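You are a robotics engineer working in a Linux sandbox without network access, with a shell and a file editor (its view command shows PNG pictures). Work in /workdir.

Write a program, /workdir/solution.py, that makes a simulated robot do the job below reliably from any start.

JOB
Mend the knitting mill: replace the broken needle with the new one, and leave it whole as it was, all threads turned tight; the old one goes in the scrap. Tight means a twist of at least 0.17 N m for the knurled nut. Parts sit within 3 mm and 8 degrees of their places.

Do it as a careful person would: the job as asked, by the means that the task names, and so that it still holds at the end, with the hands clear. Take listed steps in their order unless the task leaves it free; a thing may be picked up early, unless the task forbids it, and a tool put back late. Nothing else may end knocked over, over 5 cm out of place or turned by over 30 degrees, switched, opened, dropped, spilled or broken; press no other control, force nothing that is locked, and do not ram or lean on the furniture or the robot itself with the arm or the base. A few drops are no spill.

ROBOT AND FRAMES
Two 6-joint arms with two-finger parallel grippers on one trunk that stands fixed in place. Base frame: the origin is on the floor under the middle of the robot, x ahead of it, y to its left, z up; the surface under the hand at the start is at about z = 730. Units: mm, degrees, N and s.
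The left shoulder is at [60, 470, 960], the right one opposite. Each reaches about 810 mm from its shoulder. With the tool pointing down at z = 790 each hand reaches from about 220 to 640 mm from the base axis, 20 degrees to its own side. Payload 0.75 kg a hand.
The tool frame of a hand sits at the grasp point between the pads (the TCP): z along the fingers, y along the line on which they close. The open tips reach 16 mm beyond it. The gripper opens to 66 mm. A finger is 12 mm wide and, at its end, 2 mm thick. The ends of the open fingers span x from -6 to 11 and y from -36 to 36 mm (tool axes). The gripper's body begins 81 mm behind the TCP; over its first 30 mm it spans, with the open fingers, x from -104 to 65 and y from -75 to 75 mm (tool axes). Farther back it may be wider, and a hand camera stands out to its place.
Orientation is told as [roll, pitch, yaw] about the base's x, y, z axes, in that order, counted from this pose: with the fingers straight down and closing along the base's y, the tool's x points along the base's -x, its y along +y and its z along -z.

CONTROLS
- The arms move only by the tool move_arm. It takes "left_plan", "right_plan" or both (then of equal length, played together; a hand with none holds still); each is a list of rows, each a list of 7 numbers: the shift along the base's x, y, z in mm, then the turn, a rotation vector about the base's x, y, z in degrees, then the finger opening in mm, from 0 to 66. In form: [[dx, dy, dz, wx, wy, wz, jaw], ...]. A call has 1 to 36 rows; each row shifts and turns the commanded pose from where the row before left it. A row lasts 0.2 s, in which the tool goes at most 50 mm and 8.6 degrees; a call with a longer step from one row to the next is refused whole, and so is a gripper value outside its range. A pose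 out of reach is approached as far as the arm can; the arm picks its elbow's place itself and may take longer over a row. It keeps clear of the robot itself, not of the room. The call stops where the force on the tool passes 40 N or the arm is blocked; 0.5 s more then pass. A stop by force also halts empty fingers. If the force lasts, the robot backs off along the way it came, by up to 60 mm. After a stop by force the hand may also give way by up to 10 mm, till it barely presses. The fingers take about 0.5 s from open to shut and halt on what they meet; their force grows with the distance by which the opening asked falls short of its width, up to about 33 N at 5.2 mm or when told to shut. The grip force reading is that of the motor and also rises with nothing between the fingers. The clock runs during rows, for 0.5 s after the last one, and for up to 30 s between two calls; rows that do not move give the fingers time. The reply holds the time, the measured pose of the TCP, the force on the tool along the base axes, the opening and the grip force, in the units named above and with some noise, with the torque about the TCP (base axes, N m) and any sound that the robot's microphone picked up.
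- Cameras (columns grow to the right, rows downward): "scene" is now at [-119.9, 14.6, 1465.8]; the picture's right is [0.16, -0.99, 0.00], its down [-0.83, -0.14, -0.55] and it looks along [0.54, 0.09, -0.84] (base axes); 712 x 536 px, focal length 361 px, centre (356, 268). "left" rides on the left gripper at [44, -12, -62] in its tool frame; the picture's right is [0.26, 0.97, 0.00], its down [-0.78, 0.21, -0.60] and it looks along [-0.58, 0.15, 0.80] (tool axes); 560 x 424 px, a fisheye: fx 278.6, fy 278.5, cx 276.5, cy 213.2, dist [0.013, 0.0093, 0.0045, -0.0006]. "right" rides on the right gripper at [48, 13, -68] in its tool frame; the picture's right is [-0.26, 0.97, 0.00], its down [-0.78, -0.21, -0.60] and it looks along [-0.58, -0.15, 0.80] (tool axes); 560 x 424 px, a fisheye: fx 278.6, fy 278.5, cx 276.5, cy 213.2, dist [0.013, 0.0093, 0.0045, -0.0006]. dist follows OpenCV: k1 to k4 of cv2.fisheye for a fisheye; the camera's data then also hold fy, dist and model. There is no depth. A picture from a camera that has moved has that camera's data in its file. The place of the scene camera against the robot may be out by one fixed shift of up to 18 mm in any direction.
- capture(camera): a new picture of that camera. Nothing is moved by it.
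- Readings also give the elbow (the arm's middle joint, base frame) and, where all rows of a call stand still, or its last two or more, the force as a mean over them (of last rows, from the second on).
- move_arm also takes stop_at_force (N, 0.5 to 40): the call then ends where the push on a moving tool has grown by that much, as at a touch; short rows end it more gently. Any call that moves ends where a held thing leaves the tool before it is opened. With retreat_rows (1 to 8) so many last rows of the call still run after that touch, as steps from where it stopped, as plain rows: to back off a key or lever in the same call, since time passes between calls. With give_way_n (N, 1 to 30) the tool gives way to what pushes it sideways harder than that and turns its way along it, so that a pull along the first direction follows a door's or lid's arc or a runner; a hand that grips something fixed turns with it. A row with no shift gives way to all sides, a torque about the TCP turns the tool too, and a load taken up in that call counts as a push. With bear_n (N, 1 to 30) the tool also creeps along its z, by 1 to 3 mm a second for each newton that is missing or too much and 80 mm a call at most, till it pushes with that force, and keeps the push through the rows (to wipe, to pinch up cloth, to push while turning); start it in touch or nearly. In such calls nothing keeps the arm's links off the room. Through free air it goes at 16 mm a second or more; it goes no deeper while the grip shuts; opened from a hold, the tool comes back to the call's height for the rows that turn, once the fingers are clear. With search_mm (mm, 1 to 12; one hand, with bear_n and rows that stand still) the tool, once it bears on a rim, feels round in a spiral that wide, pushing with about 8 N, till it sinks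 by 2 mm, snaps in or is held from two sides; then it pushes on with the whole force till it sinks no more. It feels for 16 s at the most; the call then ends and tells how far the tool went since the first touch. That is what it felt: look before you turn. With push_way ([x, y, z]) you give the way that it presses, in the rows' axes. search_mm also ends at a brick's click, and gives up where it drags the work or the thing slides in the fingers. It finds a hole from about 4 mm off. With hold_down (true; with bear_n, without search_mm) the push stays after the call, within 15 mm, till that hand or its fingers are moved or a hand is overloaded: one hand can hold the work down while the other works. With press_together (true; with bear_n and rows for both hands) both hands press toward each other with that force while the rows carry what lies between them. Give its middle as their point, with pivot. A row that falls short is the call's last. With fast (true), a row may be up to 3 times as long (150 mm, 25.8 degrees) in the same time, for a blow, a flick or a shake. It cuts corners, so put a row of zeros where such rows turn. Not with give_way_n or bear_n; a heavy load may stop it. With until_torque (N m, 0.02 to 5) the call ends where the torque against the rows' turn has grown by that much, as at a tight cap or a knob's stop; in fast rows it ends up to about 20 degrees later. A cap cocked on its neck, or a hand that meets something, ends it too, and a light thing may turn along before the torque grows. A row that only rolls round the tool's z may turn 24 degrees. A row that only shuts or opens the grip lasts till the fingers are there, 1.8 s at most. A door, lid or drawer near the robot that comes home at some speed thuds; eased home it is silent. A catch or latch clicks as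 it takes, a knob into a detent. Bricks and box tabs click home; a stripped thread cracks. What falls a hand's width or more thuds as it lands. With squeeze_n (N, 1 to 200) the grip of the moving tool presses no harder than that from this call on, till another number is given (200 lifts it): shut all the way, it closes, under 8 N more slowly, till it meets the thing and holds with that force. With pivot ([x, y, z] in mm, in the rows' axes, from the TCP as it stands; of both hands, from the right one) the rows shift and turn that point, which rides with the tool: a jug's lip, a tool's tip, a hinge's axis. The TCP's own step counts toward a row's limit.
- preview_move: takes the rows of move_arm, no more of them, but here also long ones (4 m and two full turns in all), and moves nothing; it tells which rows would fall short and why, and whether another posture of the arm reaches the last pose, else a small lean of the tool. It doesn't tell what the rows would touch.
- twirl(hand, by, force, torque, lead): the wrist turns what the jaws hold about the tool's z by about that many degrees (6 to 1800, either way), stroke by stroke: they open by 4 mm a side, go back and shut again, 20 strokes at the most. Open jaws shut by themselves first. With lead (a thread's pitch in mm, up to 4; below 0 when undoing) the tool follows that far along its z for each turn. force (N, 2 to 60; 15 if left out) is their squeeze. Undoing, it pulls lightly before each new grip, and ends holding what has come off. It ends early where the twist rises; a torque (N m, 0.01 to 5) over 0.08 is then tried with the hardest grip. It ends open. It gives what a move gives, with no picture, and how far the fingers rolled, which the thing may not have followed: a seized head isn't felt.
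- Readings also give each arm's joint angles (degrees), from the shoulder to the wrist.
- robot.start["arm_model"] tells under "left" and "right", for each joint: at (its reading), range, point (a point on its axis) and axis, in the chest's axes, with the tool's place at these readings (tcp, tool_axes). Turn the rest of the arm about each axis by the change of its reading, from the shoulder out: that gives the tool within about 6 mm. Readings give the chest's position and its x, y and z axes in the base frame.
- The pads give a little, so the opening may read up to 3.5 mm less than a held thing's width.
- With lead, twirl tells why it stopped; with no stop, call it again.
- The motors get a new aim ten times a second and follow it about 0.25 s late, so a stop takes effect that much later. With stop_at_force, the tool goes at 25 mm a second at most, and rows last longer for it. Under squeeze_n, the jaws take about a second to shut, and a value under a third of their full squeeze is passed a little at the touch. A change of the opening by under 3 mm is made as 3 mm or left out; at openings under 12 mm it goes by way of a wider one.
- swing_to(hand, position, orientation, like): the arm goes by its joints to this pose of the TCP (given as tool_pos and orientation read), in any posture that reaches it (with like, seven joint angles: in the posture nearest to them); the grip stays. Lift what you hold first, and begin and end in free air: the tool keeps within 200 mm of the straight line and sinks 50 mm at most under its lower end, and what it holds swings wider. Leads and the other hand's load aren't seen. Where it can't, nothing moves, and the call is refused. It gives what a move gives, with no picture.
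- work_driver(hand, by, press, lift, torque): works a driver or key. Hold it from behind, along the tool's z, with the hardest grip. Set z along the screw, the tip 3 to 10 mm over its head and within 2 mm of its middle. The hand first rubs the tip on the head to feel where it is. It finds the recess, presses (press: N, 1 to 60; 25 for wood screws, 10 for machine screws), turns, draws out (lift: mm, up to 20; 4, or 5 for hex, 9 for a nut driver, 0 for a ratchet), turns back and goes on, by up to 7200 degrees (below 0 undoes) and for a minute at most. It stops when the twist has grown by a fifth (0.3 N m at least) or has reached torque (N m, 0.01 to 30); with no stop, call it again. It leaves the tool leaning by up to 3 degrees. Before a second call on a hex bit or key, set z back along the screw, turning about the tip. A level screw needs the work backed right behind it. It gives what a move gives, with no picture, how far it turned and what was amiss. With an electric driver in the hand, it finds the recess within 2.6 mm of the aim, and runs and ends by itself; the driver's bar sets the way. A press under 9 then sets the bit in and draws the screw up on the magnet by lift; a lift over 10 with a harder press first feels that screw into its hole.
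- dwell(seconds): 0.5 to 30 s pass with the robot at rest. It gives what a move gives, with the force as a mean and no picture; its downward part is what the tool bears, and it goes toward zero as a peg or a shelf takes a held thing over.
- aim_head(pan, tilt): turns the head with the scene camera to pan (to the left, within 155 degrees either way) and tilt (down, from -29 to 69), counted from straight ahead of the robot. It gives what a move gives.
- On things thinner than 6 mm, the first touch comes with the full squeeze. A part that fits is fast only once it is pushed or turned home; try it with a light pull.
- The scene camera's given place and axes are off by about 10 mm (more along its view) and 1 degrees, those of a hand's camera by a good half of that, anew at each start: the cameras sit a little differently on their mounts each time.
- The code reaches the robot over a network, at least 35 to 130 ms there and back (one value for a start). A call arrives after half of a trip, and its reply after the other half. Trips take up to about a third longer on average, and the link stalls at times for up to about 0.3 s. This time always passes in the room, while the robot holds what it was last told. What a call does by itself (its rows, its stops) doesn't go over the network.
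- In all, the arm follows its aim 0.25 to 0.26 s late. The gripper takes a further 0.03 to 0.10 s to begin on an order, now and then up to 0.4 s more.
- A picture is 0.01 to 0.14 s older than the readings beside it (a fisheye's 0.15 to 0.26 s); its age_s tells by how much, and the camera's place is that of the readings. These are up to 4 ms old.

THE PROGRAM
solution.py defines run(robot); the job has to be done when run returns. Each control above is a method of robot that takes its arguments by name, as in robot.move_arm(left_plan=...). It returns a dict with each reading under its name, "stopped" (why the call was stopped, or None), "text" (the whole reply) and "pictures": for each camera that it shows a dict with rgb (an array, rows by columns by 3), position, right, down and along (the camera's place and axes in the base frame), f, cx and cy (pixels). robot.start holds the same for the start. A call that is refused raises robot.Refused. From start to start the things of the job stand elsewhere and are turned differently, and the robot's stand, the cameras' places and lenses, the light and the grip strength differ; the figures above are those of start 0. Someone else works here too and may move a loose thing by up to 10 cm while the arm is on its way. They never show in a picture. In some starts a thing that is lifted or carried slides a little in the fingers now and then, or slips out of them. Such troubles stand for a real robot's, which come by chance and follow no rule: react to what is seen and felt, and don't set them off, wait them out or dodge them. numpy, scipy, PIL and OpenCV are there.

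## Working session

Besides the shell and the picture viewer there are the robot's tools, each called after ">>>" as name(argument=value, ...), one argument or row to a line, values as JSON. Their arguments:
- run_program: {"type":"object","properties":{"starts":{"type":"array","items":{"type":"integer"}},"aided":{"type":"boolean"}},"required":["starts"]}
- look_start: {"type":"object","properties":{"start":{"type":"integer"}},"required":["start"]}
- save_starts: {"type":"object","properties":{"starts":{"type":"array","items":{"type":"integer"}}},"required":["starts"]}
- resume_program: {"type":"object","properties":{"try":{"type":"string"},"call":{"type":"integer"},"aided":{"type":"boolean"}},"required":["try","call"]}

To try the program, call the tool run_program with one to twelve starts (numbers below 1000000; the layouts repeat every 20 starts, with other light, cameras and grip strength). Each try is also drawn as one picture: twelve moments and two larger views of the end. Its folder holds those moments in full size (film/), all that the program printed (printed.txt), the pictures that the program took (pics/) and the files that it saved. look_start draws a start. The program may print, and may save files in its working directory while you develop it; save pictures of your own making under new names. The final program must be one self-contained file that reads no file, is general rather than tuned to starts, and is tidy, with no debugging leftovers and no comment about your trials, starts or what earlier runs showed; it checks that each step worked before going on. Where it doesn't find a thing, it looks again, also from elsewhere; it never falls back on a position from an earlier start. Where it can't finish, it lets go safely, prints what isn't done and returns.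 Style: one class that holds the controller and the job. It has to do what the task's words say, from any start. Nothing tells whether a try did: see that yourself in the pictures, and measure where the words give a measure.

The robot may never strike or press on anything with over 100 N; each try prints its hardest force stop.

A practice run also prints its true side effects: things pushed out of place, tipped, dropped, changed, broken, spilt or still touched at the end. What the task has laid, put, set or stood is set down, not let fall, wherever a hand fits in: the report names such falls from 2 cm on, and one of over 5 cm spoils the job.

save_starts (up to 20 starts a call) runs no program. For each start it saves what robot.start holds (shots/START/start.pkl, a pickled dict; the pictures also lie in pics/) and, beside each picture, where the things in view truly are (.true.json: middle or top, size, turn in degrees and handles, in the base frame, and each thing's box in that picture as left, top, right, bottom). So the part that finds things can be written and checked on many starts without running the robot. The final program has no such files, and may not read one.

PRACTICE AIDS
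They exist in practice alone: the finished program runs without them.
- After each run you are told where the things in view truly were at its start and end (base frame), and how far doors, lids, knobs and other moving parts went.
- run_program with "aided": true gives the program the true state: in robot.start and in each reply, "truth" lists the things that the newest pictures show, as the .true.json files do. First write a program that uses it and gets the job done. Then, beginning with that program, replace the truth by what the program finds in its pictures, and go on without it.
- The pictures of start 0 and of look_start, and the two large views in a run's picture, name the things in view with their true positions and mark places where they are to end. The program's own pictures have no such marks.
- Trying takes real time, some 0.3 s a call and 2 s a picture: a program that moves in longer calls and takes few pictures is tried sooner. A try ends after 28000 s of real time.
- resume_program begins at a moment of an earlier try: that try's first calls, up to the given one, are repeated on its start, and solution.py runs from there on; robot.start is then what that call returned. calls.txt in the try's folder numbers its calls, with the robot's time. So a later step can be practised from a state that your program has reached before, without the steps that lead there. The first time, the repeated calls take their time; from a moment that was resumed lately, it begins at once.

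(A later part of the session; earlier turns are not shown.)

```bash
cd /workdir && ls && wc -l src/*.py && tail -60 solution.py && ls runs | tail -5
```

```text
dev
pics
runs
shots
solution.py
src
start0
tmp
  246 src/a_geo.py
  164 src/b_parts.py
  167 src/c_vis.py
  242 src/d_core.py
  137 src/e_move.py
  406 src/f_skill.py
  282 src/g_job.py
 1644 total
    def show(s, hand, tag='', T=None):
        r = s.reply
        note(tag, hand, untwist(inv(s.where('mill')) @ s.where(hand) @ DOWN).round(1) if T is None else gap(T, s.where(hand)).round(1), 'F', r[hand + '_contact_force'], 'o', r[hand + '_opening'], r[hand + '_finger_force'], 'e', inverse(hand, s.arms[hand].command) - s.joints(hand))
    def true(s, *names):
        for t in s.robot.truth or []:
            if any(n in t['name'] for n in names): note('    true', t['name'], t.get('centre') or t.get('top'), t.get('yaw'), t.get('tilt'), t.get('foot_top_z'))
    def attempt(s, step, name):
        if _SKIP and (step.__name__ + ' ' + name) in _SKIP: return True
        def wrapped(n):
            try: step(n)
            except Exception as e:
                note('TROUBLE', repr(e), [f.name for f in _tb.extract_tb(e.__traceback__)][1:]); s.mark('trouble'); raise
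        wrapped.__name__ = step.__name__
        r = super().attempt(wrapped, name); s.true(*(['mill', 'nut'] if 'nut' in name else ['guide'] if name == 'guide' else ['@'])); s.mark(step.__name__ + ' ' + name); s.save(); return r
    def recover(s, name):
        try: super().recover(name)
        except Exception as e:
            note('RECOVER TROUBLE', repr(e), [f.name for f in _tb.extract_tb(e.__traceback__)][1:]); raise
        s.mark('recovered')
    def roll(s, hand, angle, **k):
        r = super().roll(hand, angle, **k)
        if s.arms[hand].jaw == 0:
            item = '%.0f:%.2f' % (s.joints(hand)[5], s.reply[hand + '_moment'][2])
            if ' roll ' in _LOG[-1]: _LOG[-1] += ' ' + item
            else: note('  roll', 'at', (inv(s.where('mill')) @ s.where(hand))[:3, 3].round(1), s.opening(hand), item)
        return r
    def save(s):
        _pk.dump(dict(shots=s.shots, marks=s.marks, moves=s.moves, calls=s.robot.calls, end=s.state(), skip=list(_SKIP)), open('log.pkl', 'wb'))
        open('notes.txt', 'w').write('\n'.join(_LOG) + '\n')
def run(robot):
    m = Dev(robot)
    try: script(m)
    except Exception: note(_tb.format_exc()); print(_tb.format_exc()[-500:])
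    finally: m.save()
def script(m):
    rng = np.random.default_rng(int(abs(sum(m.reply['left_tool_pos']) + sum(m.reply['right_orientation'])) * 10) + _SEED)
    keys = ['turn_guide_aside guide', 'undo_nut left nut', 'undo_nut right nut', 'take_ring_off ring', 'scrap_needle old needle', 'fit_needle new needle', 'fit_ring ring', 'do_up_nut left nut', 'do_up_nut right nut', 'fit_guide guide']
    plan = {keys[i]: rng.choice(['lift', 'mid', 'mid', 'end']) for i in rng.choice(10, _N, replace=False, p=_W / _W.sum())}
    note('PLAN', plan); now = Record(key=None, armed=None)
    attempt, lift, follow = m.attempt, m.lift, m.follow
    def drop(hand):
        name = m.parts_on(hand)[0]; note('DROP', now.key, now.armed, m.where(name)[:3, 3].round(0)); print('DROP', now.key, now.armed, m.where(name)[:3, 3].round(0)); now.armed = None
        m.jaws(hand, m.opening(hand) + 8); m.jaws(hand, 0); m.mark('drop')
    def attempt2(step, name):
        now.key, now.armed = step.__name__ + ' ' + name, None; return attempt(step, name)
    def lift2(hand, name, *a):
        r = lift(hand, name, *a)
        if r and now.key in plan:
            now.armed = plan.pop(now.key)
            if now.armed == 'lift': drop(hand)
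        return r
    def follow2(hand, path, *a, **k):
        import sys
        if now.armed and m.parts_on(hand) and sys._getframe(1).f_code.co_name == 'travel':
            n = max(1, int(len(path) * rng.uniform(0.25, 0.7))) if now.armed == 'mid' else len(path)
            follow(hand, path[:n], *a, **k); drop(hand); return False
        return follow(hand, path, *a, **k)
    m.attempt, m.lift, m.follow = attempt2, lift2, follow2
    m.work()
_SEED, _N, _W = 0, 3, np.ones(10)
033_start209
033_start212
033_start214
033_start215
033_start218
```

>>> run_program(
  starts=[200,201,202,204,205,207,208,209,212,214,215,218],
  aided=true,
)

```text
start 200: the program ran to its end; ended at 511 s after 252 calls; force stops 1, the hardest at 46 N; side effects: none; picture: runs/034_start200/film.png
truly, at the start (base frame, mm): knitting mill middle [319.0, 18.0, 779.0], turned -95.0 degrees; needle middle [311.0, -35.0, 816.0], turned -95.0 degrees; needle middle [339.0, -30.0, 816.0], turned -65.0 degrees; needle middle [360.0, -12.0, 816.0], turned -35.0 degrees; needle middle [369.0, 14.0, 816.0], turned -5.0 degrees; needle middle [364.0, 42.0, 816.0], turned 25.0 degrees; needle middle [346.0, 63.0, 816.0], turned 55.0 degrees; needle middle [320.0, 72.0, 816.0], turned 85.0 degrees; needle middle [292.0, 67.0, 816.0], turned 115.0 degrees; needle middle [473.0, -269.0, 774.0], turned -82.0 degrees; needle middle [262.0, 23.0, 816.0], turned 175.0 degrees; needle middle [267.0, -5.0, 816.0], turned -155.0 degrees; needle middle [285.0, -26.0, 816.0], turned -125.0 degrees; needle ring middle [315.0, 19.0, 828.0], turned -95.0 degrees; yarn guide middle [397.0, 12.0, 825.0], turned -95.0 degrees; knurled nut middle [323.0, 112.0, 830.0], turned -95.0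 degrees
truly, at the end (base frame, mm): knitting mill middle [326.0, 24.0, 779.0], turned -101.0 degrees; needle middle [313.0, -28.0, 816.0], turned -101.0 degrees; needle middle [341.0, -26.0, 816.0], turned -73.0 degrees; needle middle [364.0, -11.0, 816.0], turned -41.0 degrees; needle middle [376.0, 14.0, 816.0], turned -12.0 degrees; needle middle [374.0, 42.0, 816.0], turned 19.0 degrees; needle middle [359.0, 66.0, 816.0], turned 51.0 degrees; needle middle [334.0, 78.0, 816.0], turned 79.0 degrees; needle middle [306.0, 76.0, 816.0], turned 109.0 degrees; needle middle [473.0, -269.0, 774.0], turned -82.0 degrees; needle middle [271.0, 35.0, 816.0], turned 169.0 degrees; needle middle [273.0, 7.0, 816.0], turned -161.0 degrees; needle middle [288.0, -16.0, 816.0], turned -131.0 degrees; needle ring middle [324.0, 24.0, 828.0], turned -101.0 degrees; yarn guide middle [422.0, 22.0, 826.0], turned 169.0 degrees; knurled nut middle [507.0, 337.0, 741.0], turned 35.0 degrees
DROP turn_guide_aside guide lift [414.  10. 835.]
turn_guide_aside: the guide isn't between the fingers
turn_guide_aside: the guide isn't between the fingers
DROP take_ring_off ring lift [322.  28. 863.]
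take_ring_off: the ring isn't between the fingers
in sight
    self.fuse(shot, name, fit)
    ~~~~~~~~~^^^^^^^^^^^^^^^^^
  File "solution.py", line 702, in fuse
    self.nudge(key, total[block] - done[block])
    ~~~~~~~~~~^^^^^^^^^^^^^^^^^^^^^^^^^^^^^^^^^
  File "solution.py", line 666, in nudge
    self.things[name].T = self.things[name].T @ twist(d)
                          ~~~~~~~~~~~~~~~~~~~~^~~~~~~~~~
ValueError: matmul: Input operand 0 does not have enough dimensions (has 0, gufunc core with signature (n?,k),(k,m?)->(n?,m?) requires 1)

start 201: the program ran to its end; ended at 1270 s after 822 calls; force stops 0; side effects: mill worn was dropped, not set down; picture: runs/034_start201/film.png
truly, at the start (base frame, mm): knitting mill middle [342.0, 52.0, 779.0], turned -108.0 degrees; needle middle [323.0, 1.0, 816.0], turned -108.0 degrees; needle middle [351.0, 0.0, 816.0], turned -78.0 degrees; needle middle [375.0, 13.0, 816.0], turned -48.0 degrees; needle middle [390.0, 37.0, 816.0], turned -18.0 degrees; needle middle [392.0, 65.0, 816.0], turned 12.0 degrees; needle middle [379.0, 89.0, 816.0], turned 42.0 degrees; needle middle [355.0, 104.0, 816.0], turned 72.0 degrees; needle middle [327.0, 106.0, 816.0], turned 102.0 degrees; needle middle [475.0, -201.0, 774.0], turned -118.0 degrees; needle middle [287.0, 69.0, 816.0], turned 162.0 degrees; needle middle [286.0, 41.0, 816.0], turned -168.0 degrees; needle middle [299.0, 16.0, 816.0], turned -138.0 degrees; needle ring middle [339.0, 53.0, 828.0], turned -108.0 degrees; yarn guide middle [417.0, 28.0, 825.0], turned -108.0 degrees; knurled nut middle [367.0, 143.0, 830.0], turned -108.0 degrees
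truly, at the end (base frame, mm): knitting mill middle [343.0, 54.0, 779.0], turned -104.0 degrees; needle middle [326.0, 3.0, 816.0], turned -104.0 degrees; needle middle [354.0, 3.0, 816.0], turned -74.0 degrees; needle middle [378.0, 18.0, 816.0], turned -44.0 degrees; needle middle [392.0, 42.0, 816.0], turned -14.0 degrees; needle middle [391.0, 70.0, 816.0], turned 16.0 degrees; needle middle [377.0, 94.0, 816.0], turned 46.0 degrees; needle middle [353.0, 107.0, 816.0], turned 76.0 degrees; needle middle [325.0, 107.0, 816.0], turned 106.0 degrees; needle middle [301.0, 93.0, 816.0], turned 136.0 degrees; needle middle [287.0, 68.0, 816.0], turned 166.0 degrees; needle middle [288.0, 41.0, 816.0], turned -164.0 degrees; needle middle [302.0, 17.0, 816.0], turned -134.0 degrees; needle ring middle [340.0, 55.0, 828.0], turned -104.0 degrees; yarn guide middle [438.0, 47.0, 826.0], turned 166.0 degrees; knurled nut middle [362.0, 146.0, 830.0], turned 17.0 degrees
DROP undo_nut right nut mid [372. -67. 867.]
undo_nut: the right arm was stopped on its way
DROP scrap_needle old needle end [475. 261. 786.]
scrap_needle: the left arm was stopped on its way
do_up_nut: the right nut won't go into its seat
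do_up_nut: the right nut won't go into its seat
do_up_nut: the right nut won't go into its seat
do_up_nut: the right nut isn't where it was
do_up_nut: the right nut won't go into its seat
do_up_nut: the right nut won't go into its seat
do_up_nut: the right nut isn't where it was
do_up_nut: the right nut isn't where it was
Not done: do up nut (right nut)
Not done: fit guide (guide)

start 202: the program ran to its end; ended at 383 s after 192 calls; force stops 0; side effects: none; picture: runs/034_start202/film.png
truly, at the start (base frame, mm): knitting mill middle [287.0, -87.0, 779.0], turned -39.0 degrees; needle middle [327.0, -124.0, 816.0], turned -39.0 degrees; needle middle [338.0, -98.0, 816.0], turned -9.0 degrees; needle middle [336.0, -70.0, 816.0], turned 21.0 degrees; needle middle [320.0, -48.0, 816.0], turned 51.0 degrees; needle middle [294.0, -36.0, 816.0], turned 81.0 degrees; needle middle [266.0, -39.0, 816.0], turned 111.0 degrees; needle middle [244.0, -55.0, 816.0], turned 141.0 degrees; needle middle [232.0, -80.0, 816.0], turned 171.0 degrees; needle middle [507.0, -274.0, 774.0], turned -101.0 degrees; needle middle [251.0, -131.0, 816.0], turned -129.0 degrees; needle middle [276.0, -143.0, 816.0], turned -99.0 degrees; needle middle [304.0, -140.0, 816.0], turned -69.0 degrees; needle ring middle [285.0, -89.0, 828.0], turned -39.0 degrees; yarn guide middle [337.0, -26.0, 825.0], turned -39.0 degrees; knurled nut middle [213.0, -30.0, 830.0], turned -39.0 degrees
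truly, at the end (base frame, mm): knitting mill middle [286.0, -89.0, 779.0], turned -38.0 degrees; needle middle [327.0, -124.0, 816.0], turned -38.0 degrees; needle middle [338.0, -98.0, 816.0], turned -7.0 degrees; needle middle [334.0, -70.0, 816.0], turned 23.0 degrees; needle middle [317.0, -48.0, 816.0], turned 53.0 degrees; needle middle [292.0, -38.0, 816.0], turned 83.0 degrees; needle middle [264.0, -41.0, 816.0], turned 112.0 degrees; needle middle [242.0, -58.0, 816.0], turned 142.0 degrees; needle middle [231.0, -84.0, 816.0], turned 172.0 degrees; needle middle [507.0, -274.0, 774.0], turned -101.0 degrees; needle middle [252.0, -134.0, 816.0], turned -128.0 degrees; needle middle [277.0, -145.0, 816.0], turned -98.0 degrees; needle middle [305.0, -141.0, 816.0], turned -68.0 degrees; needle ring middle [371.0, -244.0, 766.0], turned -32.0 degrees; yarn guide middle [357.0, -23.0, 826.0], turned 53.0 degrees; knurled nut middle [396.0, -224.0, 741.0], turned 53.0 degrees
DROP take_ring_off ring mid [ 366. -231.  850.]
take_ring_off: the right arm was stopped on its way
in sight
    self.fuse(shot, name, fit)
    ~~~~~~~~~^^^^^^^^^^^^^^^^^
  File "solution.py", line 702, in fuse
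    self.nudge(key, total[block] - done[block])
    ~~~~~~~~~~^^^^^^^^^^^^^^^^^^^^^^^^^^^^^^^^^
  File "solution.py", line 666, in nudge
    self.things[name].T = self.things[name].T @ twist(d)
                          ~~~~~~~~~~~~~~~~~~~~^~~~~~~~~~
ValueError: matmul: Input operand 0 does not have enough dimensions (has 0, gufunc core with signature (n?,k),(k,m?)->(n?,m?) requires 1)

start 204: the program ran to its end; ended at 1037 s after 552 calls; force stops 0; side effects: none; picture: runs/034_start204/film.png
truly, at the start (base frame, mm): knitting mill middle [323.0, -154.0, 779.0], turned -68.0 degrees; needle middle [340.0, -205.0, 816.0], turned -68.0 degrees; needle middle [363.0, -188.0, 816.0], turned -38.0 degrees; needle middle [374.0, -162.0, 816.0], turned -8.0 degrees; needle middle [370.0, -135.0, 816.0], turned 22.0 degrees; needle middle [353.0, -112.0, 816.0], turned 52.0 degrees; needle middle [328.0, -101.0, 816.0], turned 82.0 degrees; needle middle [300.0, -105.0, 816.0], turned 112.0 degrees; needle middle [278.0, -122.0, 816.0], turned 142.0 degrees; needle middle [513.0, -205.0, 774.0], turned -101.0 degrees; needle middle [270.0, -175.0, 816.0], turned -158.0 degrees; needle middle [287.0, -198.0, 816.0], turned -128.0 degrees; needle middle [313.0, -208.0, 816.0], turned -98.0 degrees; needle ring middle [320.0, -155.0, 828.0], turned -68.0 degrees; yarn guide middle [396.0, -124.0, 825.0], turned -68.0 degrees; knurled nut middle [285.0, -68.0, 830.0], turned -68.0 degrees
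truly, at the end (base frame, mm): knitting mill middle [323.0, -156.0, 779.0], turned -66.0 degrees; needle middle [342.0, -206.0, 816.0], turned -66.0 degrees; needle middle [364.0, -189.0, 816.0], turned -36.0 degrees; needle middle [373.0, -163.0, 816.0], turned -6.0 degrees; needle middle [369.0, -135.0, 816.0], turned 24.0 degrees; needle middle [352.0, -113.0, 816.0], turned 54.0 degrees; needle middle [325.0, -104.0, 816.0], turned 84.0 degrees; needle middle [298.0, -108.0, 816.0], turned 114.0 degrees; needle middle [276.0, -126.0, 816.0], turned 144.0 degrees; needle middle [266.0, -152.0, 816.0], turned 174.0 degrees; needle middle [271.0, -179.0, 816.0], turned -156.0 degrees; needle middle [288.0, -201.0, 816.0], turned -126.0 degrees; needle middle [314.0, -211.0, 816.0], turned -96.0 degrees; needle ring middle [320.0, -158.0, 828.0], turned -66.0 degrees; yarn guide middle [394.0, -124.0, 825.0], turned -66.0 degrees; knurled nut middle [281.0, -71.0, 830.0], turned -42.0 degrees
DROP undo_nut left nut mid [339.  22. 840.]
undo_nut: the right arm was stopped on its way
DROP scrap_needle old needle lift [ 275. -152.  834.]
scrap_needle: the old needle isn't between the fingers
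DROP fit_needle new needle end [ 269. -151.  824.]
fit_needle: the right arm was stopped on its way
The mill is mended.

start 205: the program ran to its end; ended at 496 s after 242 calls; force stops 0; side effects: none; picture: runs/034_start205/film.png
truly, at the start (base frame, mm): knitting mill middle [310.0, -34.0, 779.0], turned -97.0 degrees; needle middle [299.0, -87.0, 816.0], turned -97.0 degrees; needle middle [327.0, -84.0, 816.0], turned -67.0 degrees; needle middle [349.0, -67.0, 816.0], turned -37.0 degrees; needle middle [360.0, -41.0, 816.0], turned -7.0 degrees; needle middle [356.0, -13.0, 816.0], turned 23.0 degrees; needle middle [339.0, 9.0, 816.0], turned 53.0 degrees; needle middle [314.0, 20.0, 816.0], turned 83.0 degrees; needle middle [286.0, 16.0, 816.0], turned 113.0 degrees; needle middle [482.0, -296.0, 774.0], turned -83.0 degrees; needle middle [253.0, -27.0, 816.0], turned 173.0 degrees; needle middle [257.0, -55.0, 816.0], turned -157.0 degrees; needle middle [274.0, -77.0, 816.0], turned -127.0 degrees; needle ring middle [307.0, -34.0, 828.0], turned -97.0 degrees; yarn guide middle [387.0, -44.0, 825.0], turned -97.0 degrees; knurled nut middle [319.0, 59.0, 830.0], turned -97.0 degrees
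truly, at the end (base frame, mm): knitting mill middle [313.0, -35.0, 779.0], turned -101.0 degrees; needle middle [299.0, -87.0, 816.0], turned -101.0 degrees; needle middle [327.0, -85.0, 816.0], turned -71.0 degrees; needle middle [350.0, -69.0, 816.0], turned -41.0 degrees; needle middle [362.0, -44.0, 816.0], turned -11.0 degrees; needle middle [360.0, -16.0, 816.0], turned 19.0 degrees; needle middle [345.0, 7.0, 816.0], turned 49.0 degrees; needle middle [320.0, 19.0, 816.0], turned 79.0 degrees; needle middle [292.0, 17.0, 816.0], turned 109.0 degrees; needle middle [482.0, -296.0, 774.0], turned -83.0 degrees; needle middle [257.0, -24.0, 816.0], turned 169.0 degrees; needle middle [259.0, -52.0, 816.0], turned -161.0 degrees; needle middle [274.0, -75.0, 816.0], turned -131.0 degrees; needle ring middle [309.0, -34.0, 828.0], turned -101.0 degrees; yarn guide middle [409.0, -37.0, 826.0], turned 169.0 degrees; knurled nut middle [490.0, 355.0, 741.0], turned 64.0 degrees
DROP undo_nut right nut lift [ 293. -132.  856.]
undo_nut: the right nut isn't between the fingers
undo_nut: the right hand has no place to look from
undo_nut: the right hand has no place to look from
undo_nut: the right hand has no place to look from
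undo_nut: the right hand has no place to look from
undo_nut: the right hand has no place to look from
undo_nut: the right hand has no place to look from
undo_nut: the right hand has no place to look from
Not done: undo nut (right nut)
Not done: take ring off (ring)
Not done: scrap needle (old needle)
Not done: fit needle (new needle)
Not done: fit ring (ring)
Not done: do up nut (left nut)
Not done: do up nut (right nut)
Not done: fit guide (guide)

start 207: the program ran to its end; ended at 645 s after 336 calls; force stops 0; side effects: none; picture: runs/034_start207/film.png
truly, at the start (base frame, mm): knitting mill middle [372.0, -77.0, 779.0], turned -85.0 degrees; needle middle [373.0, -132.0, 816.0], turned -85.0 degrees; needle middle [399.0, -122.0, 816.0], turned -55.0 degrees; needle middle [417.0, -100.0, 816.0], turned -25.0 degrees; needle middle [422.0, -73.0, 816.0], turned 5.0 degrees; needle middle [413.0, -47.0, 816.0], turned 35.0 degrees; needle middle [391.0, -29.0, 816.0], turned 65.0 degrees; needle middle [364.0, -24.0, 816.0], turned 95.0 degrees; needle middle [337.0, -34.0, 816.0], turned 125.0 degrees; needle middle [478.0, -307.0, 774.0], turned -95.0 degrees; needle middle [315.0, -82.0, 816.0], turned -175.0 degrees; needle middle [324.0, -109.0, 816.0], turned -145.0 degrees; needle middle [346.0, -127.0, 816.0], turned -115.0 degrees; needle ring middle [368.0, -78.0, 828.0], turned -85.0 degrees; yarn guide middle [450.0, -71.0, 825.0], turned -85.0 degrees; knurled nut middle [360.0, 16.0, 830.0], turned -85.0 degrees
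truly, at the end (base frame, mm): knitting mill middle [371.0, -75.0, 779.0], turned -85.0 degrees; needle middle [373.0, -129.0, 816.0], turned -85.0 degrees; needle middle [399.0, -120.0, 816.0], turned -55.0 degrees; needle middle [412.0, -45.0, 816.0], turned 35.0 degrees; needle middle [391.0, -27.0, 816.0], turned 65.0 degrees; needle middle [363.0, -22.0, 816.0], turned 95.0 degrees; needle middle [337.0, -32.0, 816.0], turned 125.0 degrees; needle middle [425.0, -181.0, 732.0], turned -144.0 degrees; needle middle [315.0, -80.0, 816.0], turned -175.0 degrees; needle middle [324.0, -107.0, 816.0], turned -145.0 degrees; needle middle [346.0, -124.0, 816.0], turned -115.0 degrees; needle ring middle [545.0, -439.0, 744.0], turned -174.0 degrees; yarn guide middle [468.0, -84.0, 826.0], turned 6.0 degrees; knurled nut middle [440.0, 324.0, 741.0], turned 18.0 degrees; knurled nut middle [366.0, -275.0, 741.0], turned 5.0 degrees; broken needle middle [412.0, 176.0, 742.0], turned -112.0 degrees
DROP fit_needle new needle mid [ 452. -230.  897.]
fit_needle: the right arm was stopped on its way
fit_needle: the right hand has no place to look from
fit_needle: the right hand has no place to look from
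fit_needle: the right hand has no place to look from
fit_needle: the right hand has no place to look from
fit_needle: the right hand has no place to look from
fit_needle: the right hand has no place to look from
fit_needle: the right hand has no place to look from
Not done: fit needle (new needle)
Not done: fit ring (ring)
Not done: do up nut (left nut)
Not done: do up nut (right nut)
Not done: fit guide (guide)

start 208: the program ran to its end; ended at 377 s after 189 calls; force stops 0; side effects: none; picture: runs/034_start208/film.png
truly, at the start (base frame, mm): knitting mill middle [330.0, 10.0, 779.0], turned -63.0 degrees; needle middle [352.0, -39.0, 816.0], turned -63.0 degrees; needle middle [373.0, -21.0, 816.0], turned -33.0 degrees; needle middle [381.0, 6.0, 816.0], turned -3.0 degrees; needle middle [375.0, 33.0, 816.0], turned 27.0 degrees; needle middle [357.0, 54.0, 816.0], turned 57.0 degrees; needle middle [330.0, 63.0, 816.0], turned 87.0 degrees; needle middle [303.0, 57.0, 816.0], turned 117.0 degrees; needle middle [282.0, 38.0, 816.0], turned 147.0 degrees; needle middle [453.0, -194.0, 774.0], turned -89.0 degrees; needle middle [279.0, -16.0, 816.0], turned -153.0 degrees; needle middle [298.0, -37.0, 816.0], turned -123.0 degrees; needle middle [324.0, -45.0, 816.0], turned -93.0 degrees; needle ring middle [327.0, 9.0, 828.0], turned -63.0 degrees; yarn guide middle [400.0, 46.0, 825.0], turned -63.0 degrees; knurled nut middle [285.0, 92.0, 830.0], turned -63.0 degrees
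truly, at the end (base frame, mm): knitting mill middle [325.0, 13.0, 779.0], turned -57.0 degrees; needle middle [352.0, -33.0, 816.0], turned -57.0 degrees; needle middle [371.0, -13.0, 816.0], turned -27.0 degrees; needle middle [376.0, 15.0, 816.0], turned 3.0 degrees; needle middle [368.0, 41.0, 816.0], turned 33.0 degrees; needle middle [347.0, 60.0, 816.0], turned 63.0 degrees; needle middle [319.0, 65.0, 816.0], turned 93.0 degrees; needle middle [293.0, 57.0, 816.0], turned 123.0 degrees; needle middle [275.0, 36.0, 816.0], turned 153.0 degrees; needle middle [453.0, -194.0, 774.0], turned -89.0 degrees; needle middle [277.0, -17.0, 816.0], turned -147.0 degrees; needle middle [298.0, -36.0, 816.0], turned -117.0 degrees; needle middle [325.0, -42.0, 816.0], turned -87.0 degrees; needle ring middle [446.0, 381.0, 760.0], turned -37.0 degrees; yarn guide middle [414.0, 51.0, 826.0], turned 34.0 degrees; knurled nut middle [323.0, 187.0, 741.0], turned 62.0 degrees
DROP take_ring_off ring mid [456. 380. 818.]
take_ring_off: the left arm was stopped on its way
in sight
    self.fuse(shot, name, fit)
    ~~~~~~~~~^^^^^^^^^^^^^^^^^
  File "solution.py", line 702, in fuse
    self.nudge(key, total[block] - done[block])
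    ~~~~~~~~~~^^^^^^^^^^^^^^^^^^^^^^^^^^^^^^^^^
  File "solution.py", line 666, in nudge
    self.things[name].T = self.things[name].T @ twist(d)
                          ~~~~~~~~~~~~~~~~~~~~^~~~~~~~~~
ValueError: matmul: Input operand 0 does not have enough dimensions (has 0, gufunc core with signature (n?,k),(k,m?)->(n?,m?) requires 1)

start 209: the program ran to its end; ended at 758 s after 409 calls; force stops 0; side effects: none; picture: runs/034_start209/film.png
truly, at the start (base frame, mm): knitting mill middle [390.0, -6.0, 779.0], turned -75.0 degrees; needle middle [401.0, -59.0, 816.0], turned -75.0 degrees; needle middle [425.0, -45.0, 816.0], turned -45.0 degrees; needle middle [439.0, -21.0, 816.0], turned -15.0 degrees; needle middle [439.0, 7.0, 816.0], turned 15.0 degrees; needle middle [425.0, 31.0, 816.0], turned 45.0 degrees; needle middle [401.0, 45.0, 816.0], turned 75.0 degrees; needle middle [373.0, 45.0, 816.0], turned 105.0 degrees; needle middle [349.0, 31.0, 816.0], turned 135.0 degrees; needle middle [477.0, -222.0, 774.0], turned -79.0 degrees; needle middle [335.0, -21.0, 816.0], turned -165.0 degrees; needle middle [348.0, -45.0, 816.0], turned -135.0 degrees; needle middle [373.0, -59.0, 816.0], turned -105.0 degrees; needle ring middle [387.0, -7.0, 828.0], turned -75.0 degrees; yarn guide middle [466.0, 14.0, 825.0], turned -75.0 degrees; knurled nut middle [363.0, 84.0, 830.0], turned -75.0 degrees
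truly, at the end (base frame, mm): knitting mill middle [389.0, -10.0, 779.0], turned -74.0 degrees; needle middle [401.0, -63.0, 816.0], turned -74.0 degrees; needle middle [424.0, -49.0, 816.0], turned -44.0 degrees; needle middle [438.0, -24.0, 816.0], turned -14.0 degrees; needle middle [437.0, 3.0, 816.0], turned 16.0 degrees; needle middle [423.0, 27.0, 816.0], turned 46.0 degrees; needle middle [399.0, 41.0, 816.0], turned 76.0 degrees; needle middle [371.0, 41.0, 816.0], turned 106.0 degrees; needle middle [347.0, 27.0, 816.0], turned 136.0 degrees; needle middle [333.0, 3.0, 816.0], turned 166.0 degrees; needle middle [334.0, -26.0, 816.0], turned -163.0 degrees; needle middle [348.0, -50.0, 816.0], turned -134.0 degrees; needle middle [373.0, -63.0, 816.0], turned -104.0 degrees; needle ring middle [385.0, -12.0, 828.0], turned -74.0 degrees; yarn guide middle [476.0, 32.0, 826.0], turned -164.0 degrees; knurled nut middle [530.0, 174.0, 740.0], turned 84.0 degrees
DROP undo_nut left nut mid [363.  95. 889.]
undo_nut: the left arm was stopped on its way
DROP fit_ring ring end [388.  -7. 865.]
fit_ring: the right arm was stopped on its way
fit_ring: the ring doesn't sit in its place
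do_up_nut: there is no room on the table for the left nut
do_up_nut: there is no room on the table for the left nut
do_up_nut: there is no room on the table for the left nut
do_up_nut: there is no room on the table for the left nut
do_up_nut: there is no room on the table for the left nut
do_up_nut: there is no room on the table for the left nut
do_up_nut: there is no room on the table for the left nut
do_up_nut: there is no room on the table for the left nut
Not done: do up nut (left nut)
Not done: do up nut (right nut)
Not done: fit guide (guide)

start 212: the program ran to its end; ended at 340 s after 177 calls; force stops 2, the hardest at 48 N; side effects: none; picture: runs/034_start212/film.png
truly, at the start (base frame, mm): knitting mill middle [317.0, 43.0, 779.0], turned -89.0 degrees; needle middle [315.0, -11.0, 816.0], turned -89.0 degrees; needle middle [341.0, -4.0, 816.0], turned -59.0 degrees; needle middle [361.0, 16.0, 816.0], turned -29.0 degrees; needle middle [368.0, 43.0, 816.0], turned 1.0 degrees; needle middle [360.0, 70.0, 816.0], turned 31.0 degrees; needle middle [340.0, 90.0, 816.0], turned 61.0 degrees; needle middle [313.0, 97.0, 816.0], turned 91.0 degrees; needle middle [286.0, 89.0, 816.0], turned 121.0 degrees; needle middle [447.0, -171.0, 774.0], turned -80.0 degrees; needle middle [260.0, 42.0, 816.0], turned -179.0 degrees; needle middle [267.0, 15.0, 816.0], turned -149.0 degrees; needle middle [287.0, -4.0, 816.0], turned -119.0 degrees; needle ring middle [314.0, 43.0, 828.0], turned -89.0 degrees; yarn guide middle [395.0, 44.0, 825.0], turned -89.0 degrees; knurled nut middle [313.0, 137.0, 830.0], turned -89.0 degrees
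truly, at the end (base frame, mm): knitting mill middle [413.0, 35.0, 779.0], turned -106.0 degrees; needle middle [395.0, -15.0, 816.0], turned -106.0 degrees; needle middle [423.0, -16.0, 816.0], turned -77.0 degrees; needle middle [447.0, -3.0, 816.0], turned -45.0 degrees; needle middle [462.0, 21.0, 816.0], turned -16.0 degrees; needle middle [462.0, 49.0, 816.0], turned 13.0 degrees; needle middle [449.0, 74.0, 816.0], turned 43.0 degrees; needle middle [426.0, 88.0, 816.0], turned 73.0 degrees; needle middle [398.0, 89.0, 816.0], turned 104.0 degrees; needle middle [447.0, -171.0, 774.0], turned -80.0 degrees; needle middle [358.0, 51.0, 816.0], turned 165.0 degrees; needle middle [357.0, 23.0, 816.0], turned -166.0 degrees; needle middle [371.0, -1.0, 816.0], turned -136.0 degrees; needle ring middle [410.0, 36.0, 828.0], turned -106.0 degrees; yarn guide middle [488.0, 13.0, 825.0], turned -106.0 degrees; knurled nut middle [437.0, 126.0, 830.0], turned -106.0 degrees
DROP turn_guide_aside guide lift [409.  45. 838.]
turn_guide_aside: the guide isn't between the fingers
turn_guide_aside: the mill isn't where it was
turn_guide_aside: the guide isn't between the fingers
turn_guide_aside: the guide won't come
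turn_guide_aside: the guide isn't between the fingers
turn_guide_aside: the guide won't come
turn_guide_aside: the mill isn't where it was
turn_guide_aside: the guide isn't between the fingers
Not done: turn guide aside (guide)
Not done: undo nut (left nut)
Not done: undo nut (right nut)
Not done: take ring off (ring)
Not done: scrap needle (old needle)
Not done: fit needle (new needle)
Not done: fit ring (ring)
Not done: do up nut (left nut)
Not done: do up nut (right nut)
Not done: fit guide (guide)

start 214: the program ran to its end; ended at 595 s after 287 calls; force stops 0; side effects: none; picture: runs/034_start214/film.png
truly, at the start (base frame, mm): knitting mill middle [303.0, 33.0, 779.0], turned -67.0 degrees; needle middle [321.0, -18.0, 816.0], turned -67.0 degrees; needle middle [343.0, -1.0, 816.0], turned -37.0 degrees; needle middle [354.0, 25.0, 816.0], turned -7.0 degrees; needle middle [350.0, 53.0, 816.0], turned 23.0 degrees; needle middle [333.0, 75.0, 816.0], turned 53.0 degrees; needle middle [307.0, 85.0, 816.0], turned 83.0 degrees; needle middle [279.0, 81.0, 816.0], turned 113.0 degrees; needle middle [257.0, 64.0, 816.0], turned 143.0 degrees; needle middle [520.0, -283.0, 774.0], turned -94.0 degrees; needle middle [250.0, 11.0, 816.0], turned -157.0 degrees; needle middle [268.0, -11.0, 816.0], turned -127.0 degrees; needle middle [293.0, -22.0, 816.0], turned -97.0 degrees; needle ring middle [300.0, 32.0, 828.0], turned -67.0 degrees; yarn guide middle [375.0, 63.0, 825.0], turned -67.0 degrees; knurled nut middle [264.0, 118.0, 830.0], turned -67.0 degrees
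truly, at the end (base frame, mm): knitting mill middle [305.0, 32.0, 779.0], turned -67.0 degrees; needle middle [323.0, -19.0, 816.0], turned -67.0 degrees; needle middle [345.0, -2.0, 816.0], turned -37.0 degrees; needle middle [355.0, 24.0, 816.0], turned -7.0 degrees; needle middle [352.0, 52.0, 816.0], turned 23.0 degrees; needle middle [334.0, 74.0, 816.0], turned 53.0 degrees; needle middle [308.0, 85.0, 816.0], turned 83.0 degrees; needle middle [281.0, 81.0, 816.0], turned 113.0 degrees; needle middle [259.0, 63.0, 816.0], turned 143.0 degrees; needle middle [347.0, -77.0, 738.0], turned 24.0 degrees; needle middle [252.0, 10.0, 816.0], turned -157.0 degrees; needle middle [269.0, -12.0, 816.0], turned -127.0 degrees; needle middle [295.0, -23.0, 816.0], turned -97.0 degrees; needle ring middle [339.0, 319.0, 744.0], turned -75.0 degrees; yarn guide middle [399.0, 54.0, 826.0], turned 23.0 degrees; knurled nut middle [501.0, 317.0, 741.0], turned 64.0 degrees
DROP undo_nut left nut end [500. 319. 755.]
undo_nut: the left arm was stopped on its way
DROP fit_needle new needle mid [349. -39. 867.]
fit_needle: the right arm was stopped on its way
fit_needle: the left hand has no place to look from
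fit_needle: the left hand has no place to look from
fit_needle: the left hand has no place to look from
fit_needle: the left hand has no place to look from
fit_needle: the left hand has no place to look from
fit_needle: the left hand has no place to look from
fit_needle: the left hand has no place to look from
Not done: fit needle (new needle)
Not done: fit ring (ring)
Not done: do up nut (left nut)
Not done: do up nut (right nut)
Not done: fit guide (guide)

start 215: the program ran to its end; ended at 1164 s after 641 calls; force stops 0; side effects: none; picture: runs/034_start215/film.png
truly, at the start (base frame, mm): knitting mill middle [328.0, -52.0, 779.0], turned -113.0 degrees; needle middle [304.0, -100.0, 816.0], turned -113.0 degrees; needle middle [332.0, -104.0, 816.0], turned -83.0 degrees; needle middle [358.0, -93.0, 816.0], turned -53.0 degrees; needle middle [375.0, -71.0, 816.0], turned -23.0 degrees; needle middle [379.0, -44.0, 816.0], turned 7.0 degrees; needle middle [368.0, -18.0, 816.0], turned 37.0 degrees; needle middle [346.0, -1.0, 816.0], turned 67.0 degrees; needle middle [319.0, 3.0, 816.0], turned 97.0 degrees; needle middle [484.0, -265.0, 774.0], turned -106.0 degrees; needle middle [276.0, -29.0, 816.0], turned 157.0 degrees; needle middle [272.0, -57.0, 816.0], turned -173.0 degrees; needle middle [282.0, -83.0, 816.0], turned -143.0 degrees; needle ring middle [325.0, -50.0, 828.0], turned -113.0 degrees; yarn guide middle [401.0, -82.0, 825.0], turned -113.0 degrees; knurled nut middle [362.0, 36.0, 830.0], turned -113.0 degrees
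truly, at the end (base frame, mm): knitting mill middle [327.0, -48.0, 779.0], turned -109.0 degrees; needle middle [306.0, -98.0, 816.0], turned -109.0 degrees; needle middle [334.0, -99.0, 816.0], turned -79.0 degrees; needle middle [360.0, -87.0, 816.0], turned -49.0 degrees; needle middle [375.0, -64.0, 816.0], turned -19.0 degrees; needle middle [377.0, -36.0, 816.0], turned 11.0 degrees; needle middle [365.0, -11.0, 816.0], turned 41.0 degrees; needle middle [342.0, 4.0, 816.0], turned 71.0 degrees; needle middle [314.0, 6.0, 816.0], turned 101.0 degrees; needle middle [289.0, -6.0, 816.0], turned 131.0 degrees; needle middle [273.0, -29.0, 816.0], turned 161.0 degrees; needle middle [271.0, -57.0, 816.0], turned -169.0 degrees; needle middle [283.0, -82.0, 816.0], turned -139.0 degrees; needle ring middle [323.0, -48.0, 828.0], turned 71.0 degrees; yarn guide middle [422.0, -63.0, 826.0], turned 161.0 degrees; knurled nut middle [355.0, 42.0, 830.0], turned 116.0 degrees
DROP undo_nut right nut end [ 341. -220.  755.]
undo_nut: the right arm was stopped on its way
DROP scrap_needle old needle mid [344.  39. 922.]
scrap_needle: the left arm was stopped on its way
DROP fit_ring ring lift [ 358. -380.  760.]
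fit_ring: the ring isn't between the fingers
do_up_nut: no hand can carry the right nut
do_up_nut: no hand can carry the right nut
do_up_nut: no hand can carry the right nut
do_up_nut: no hand can carry the right nut
do_up_nut: no hand can carry the right nut
do_up_nut: no hand can carry the right nut
do_up_nut: no hand can carry the right nut
do_up_nut: no hand can carry the right nut
Not done: do up nut (right nut)
Not done: fit guide (guide)

start 218: the program ran to its end; ended at 682 s after 324 calls; force stops 0; side effects: none; picture: runs/034_start218/film.png
truly, at the start (base frame, mm): knitting mill middle [293.0, -32.0, 779.0], turned -53.0 degrees; needle middle [323.0, -77.0, 816.0], turned -53.0 degrees; needle middle [340.0, -55.0, 816.0], turned -23.0 degrees; needle middle [344.0, -27.0, 816.0], turned 7.0 degrees; needle middle [333.0, -1.0, 816.0], turned 37.0 degrees; needle middle [311.0, 16.0, 816.0], turned 67.0 degrees; needle middle [283.0, 20.0, 816.0], turned 97.0 degrees; needle middle [258.0, 9.0, 816.0], turned 127.0 degrees; needle middle [240.0, -13.0, 816.0], turned 157.0 degrees; needle middle [532.0, -215.0, 774.0], turned -79.0 degrees; needle middle [247.0, -67.0, 816.0], turned -143.0 degrees; needle middle [269.0, -84.0, 816.0], turned -113.0 degrees; needle middle [297.0, -87.0, 816.0], turned -83.0 degrees; needle ring middle [290.0, -34.0, 828.0], turned -53.0 degrees; yarn guide middle [355.0, 15.0, 825.0], turned -53.0 degrees; knurled nut middle [233.0, 41.0, 830.0], turned -53.0 degrees
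truly, at the end (base frame, mm): knitting mill middle [293.0, -33.0, 779.0], turned -53.0 degrees; needle middle [323.0, -78.0, 816.0], turned -53.0 degrees; needle middle [341.0, -56.0, 816.0], turned -23.0 degrees; needle middle [344.0, -29.0, 816.0], turned 7.0 degrees; needle middle [334.0, -3.0, 816.0], turned 37.0 degrees; needle middle [312.0, 14.0, 816.0], turned 67.0 degrees; needle middle [284.0, 18.0, 816.0], turned 97.0 degrees; needle middle [258.0, 7.0, 816.0], turned 127.0 degrees; needle middle [241.0, -15.0, 816.0], turned 157.0 degrees; needle middle [332.0, -128.0, 732.0], turned 153.0 degrees; needle middle [248.0, -68.0, 816.0], turned -143.0 degrees; needle middle [270.0, -85.0, 816.0], turned -113.0 degrees; needle middle [298.0, -89.0, 816.0], turned -83.0 degrees; needle ring middle [337.0, 160.0, 744.0], turned -55.0 degrees; yarn guide middle [379.0, 11.0, 826.0], turned 37.0 degrees; knurled nut middle [357.0, 322.0, 741.0], turned 78.0 degrees
DROP scrap_needle old needle end [489. 234. 786.]
scrap_needle: the left arm was stopped on its way
DROP fit_needle new needle mid [411. -83. 881.]
fit_needle: the right arm was stopped on its way
fit_needle: the new needle isn't where it was
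fit_needle: there is no room on the table for the new needle
fit_needle: the left hand has no place to look from
fit_needle: the left hand has no place to look from
fit_needle: the left hand has no place to look from
fit_needle: the left hand has no place to look from
fit_needle: the new needle isn't between the fingers
Not done: fit needle (new needle)
Not done: fit ring (ring)
Not done: do up nut (left nut)
Not done: do up nut (right nut)
Not done: fit guide (guide)
```

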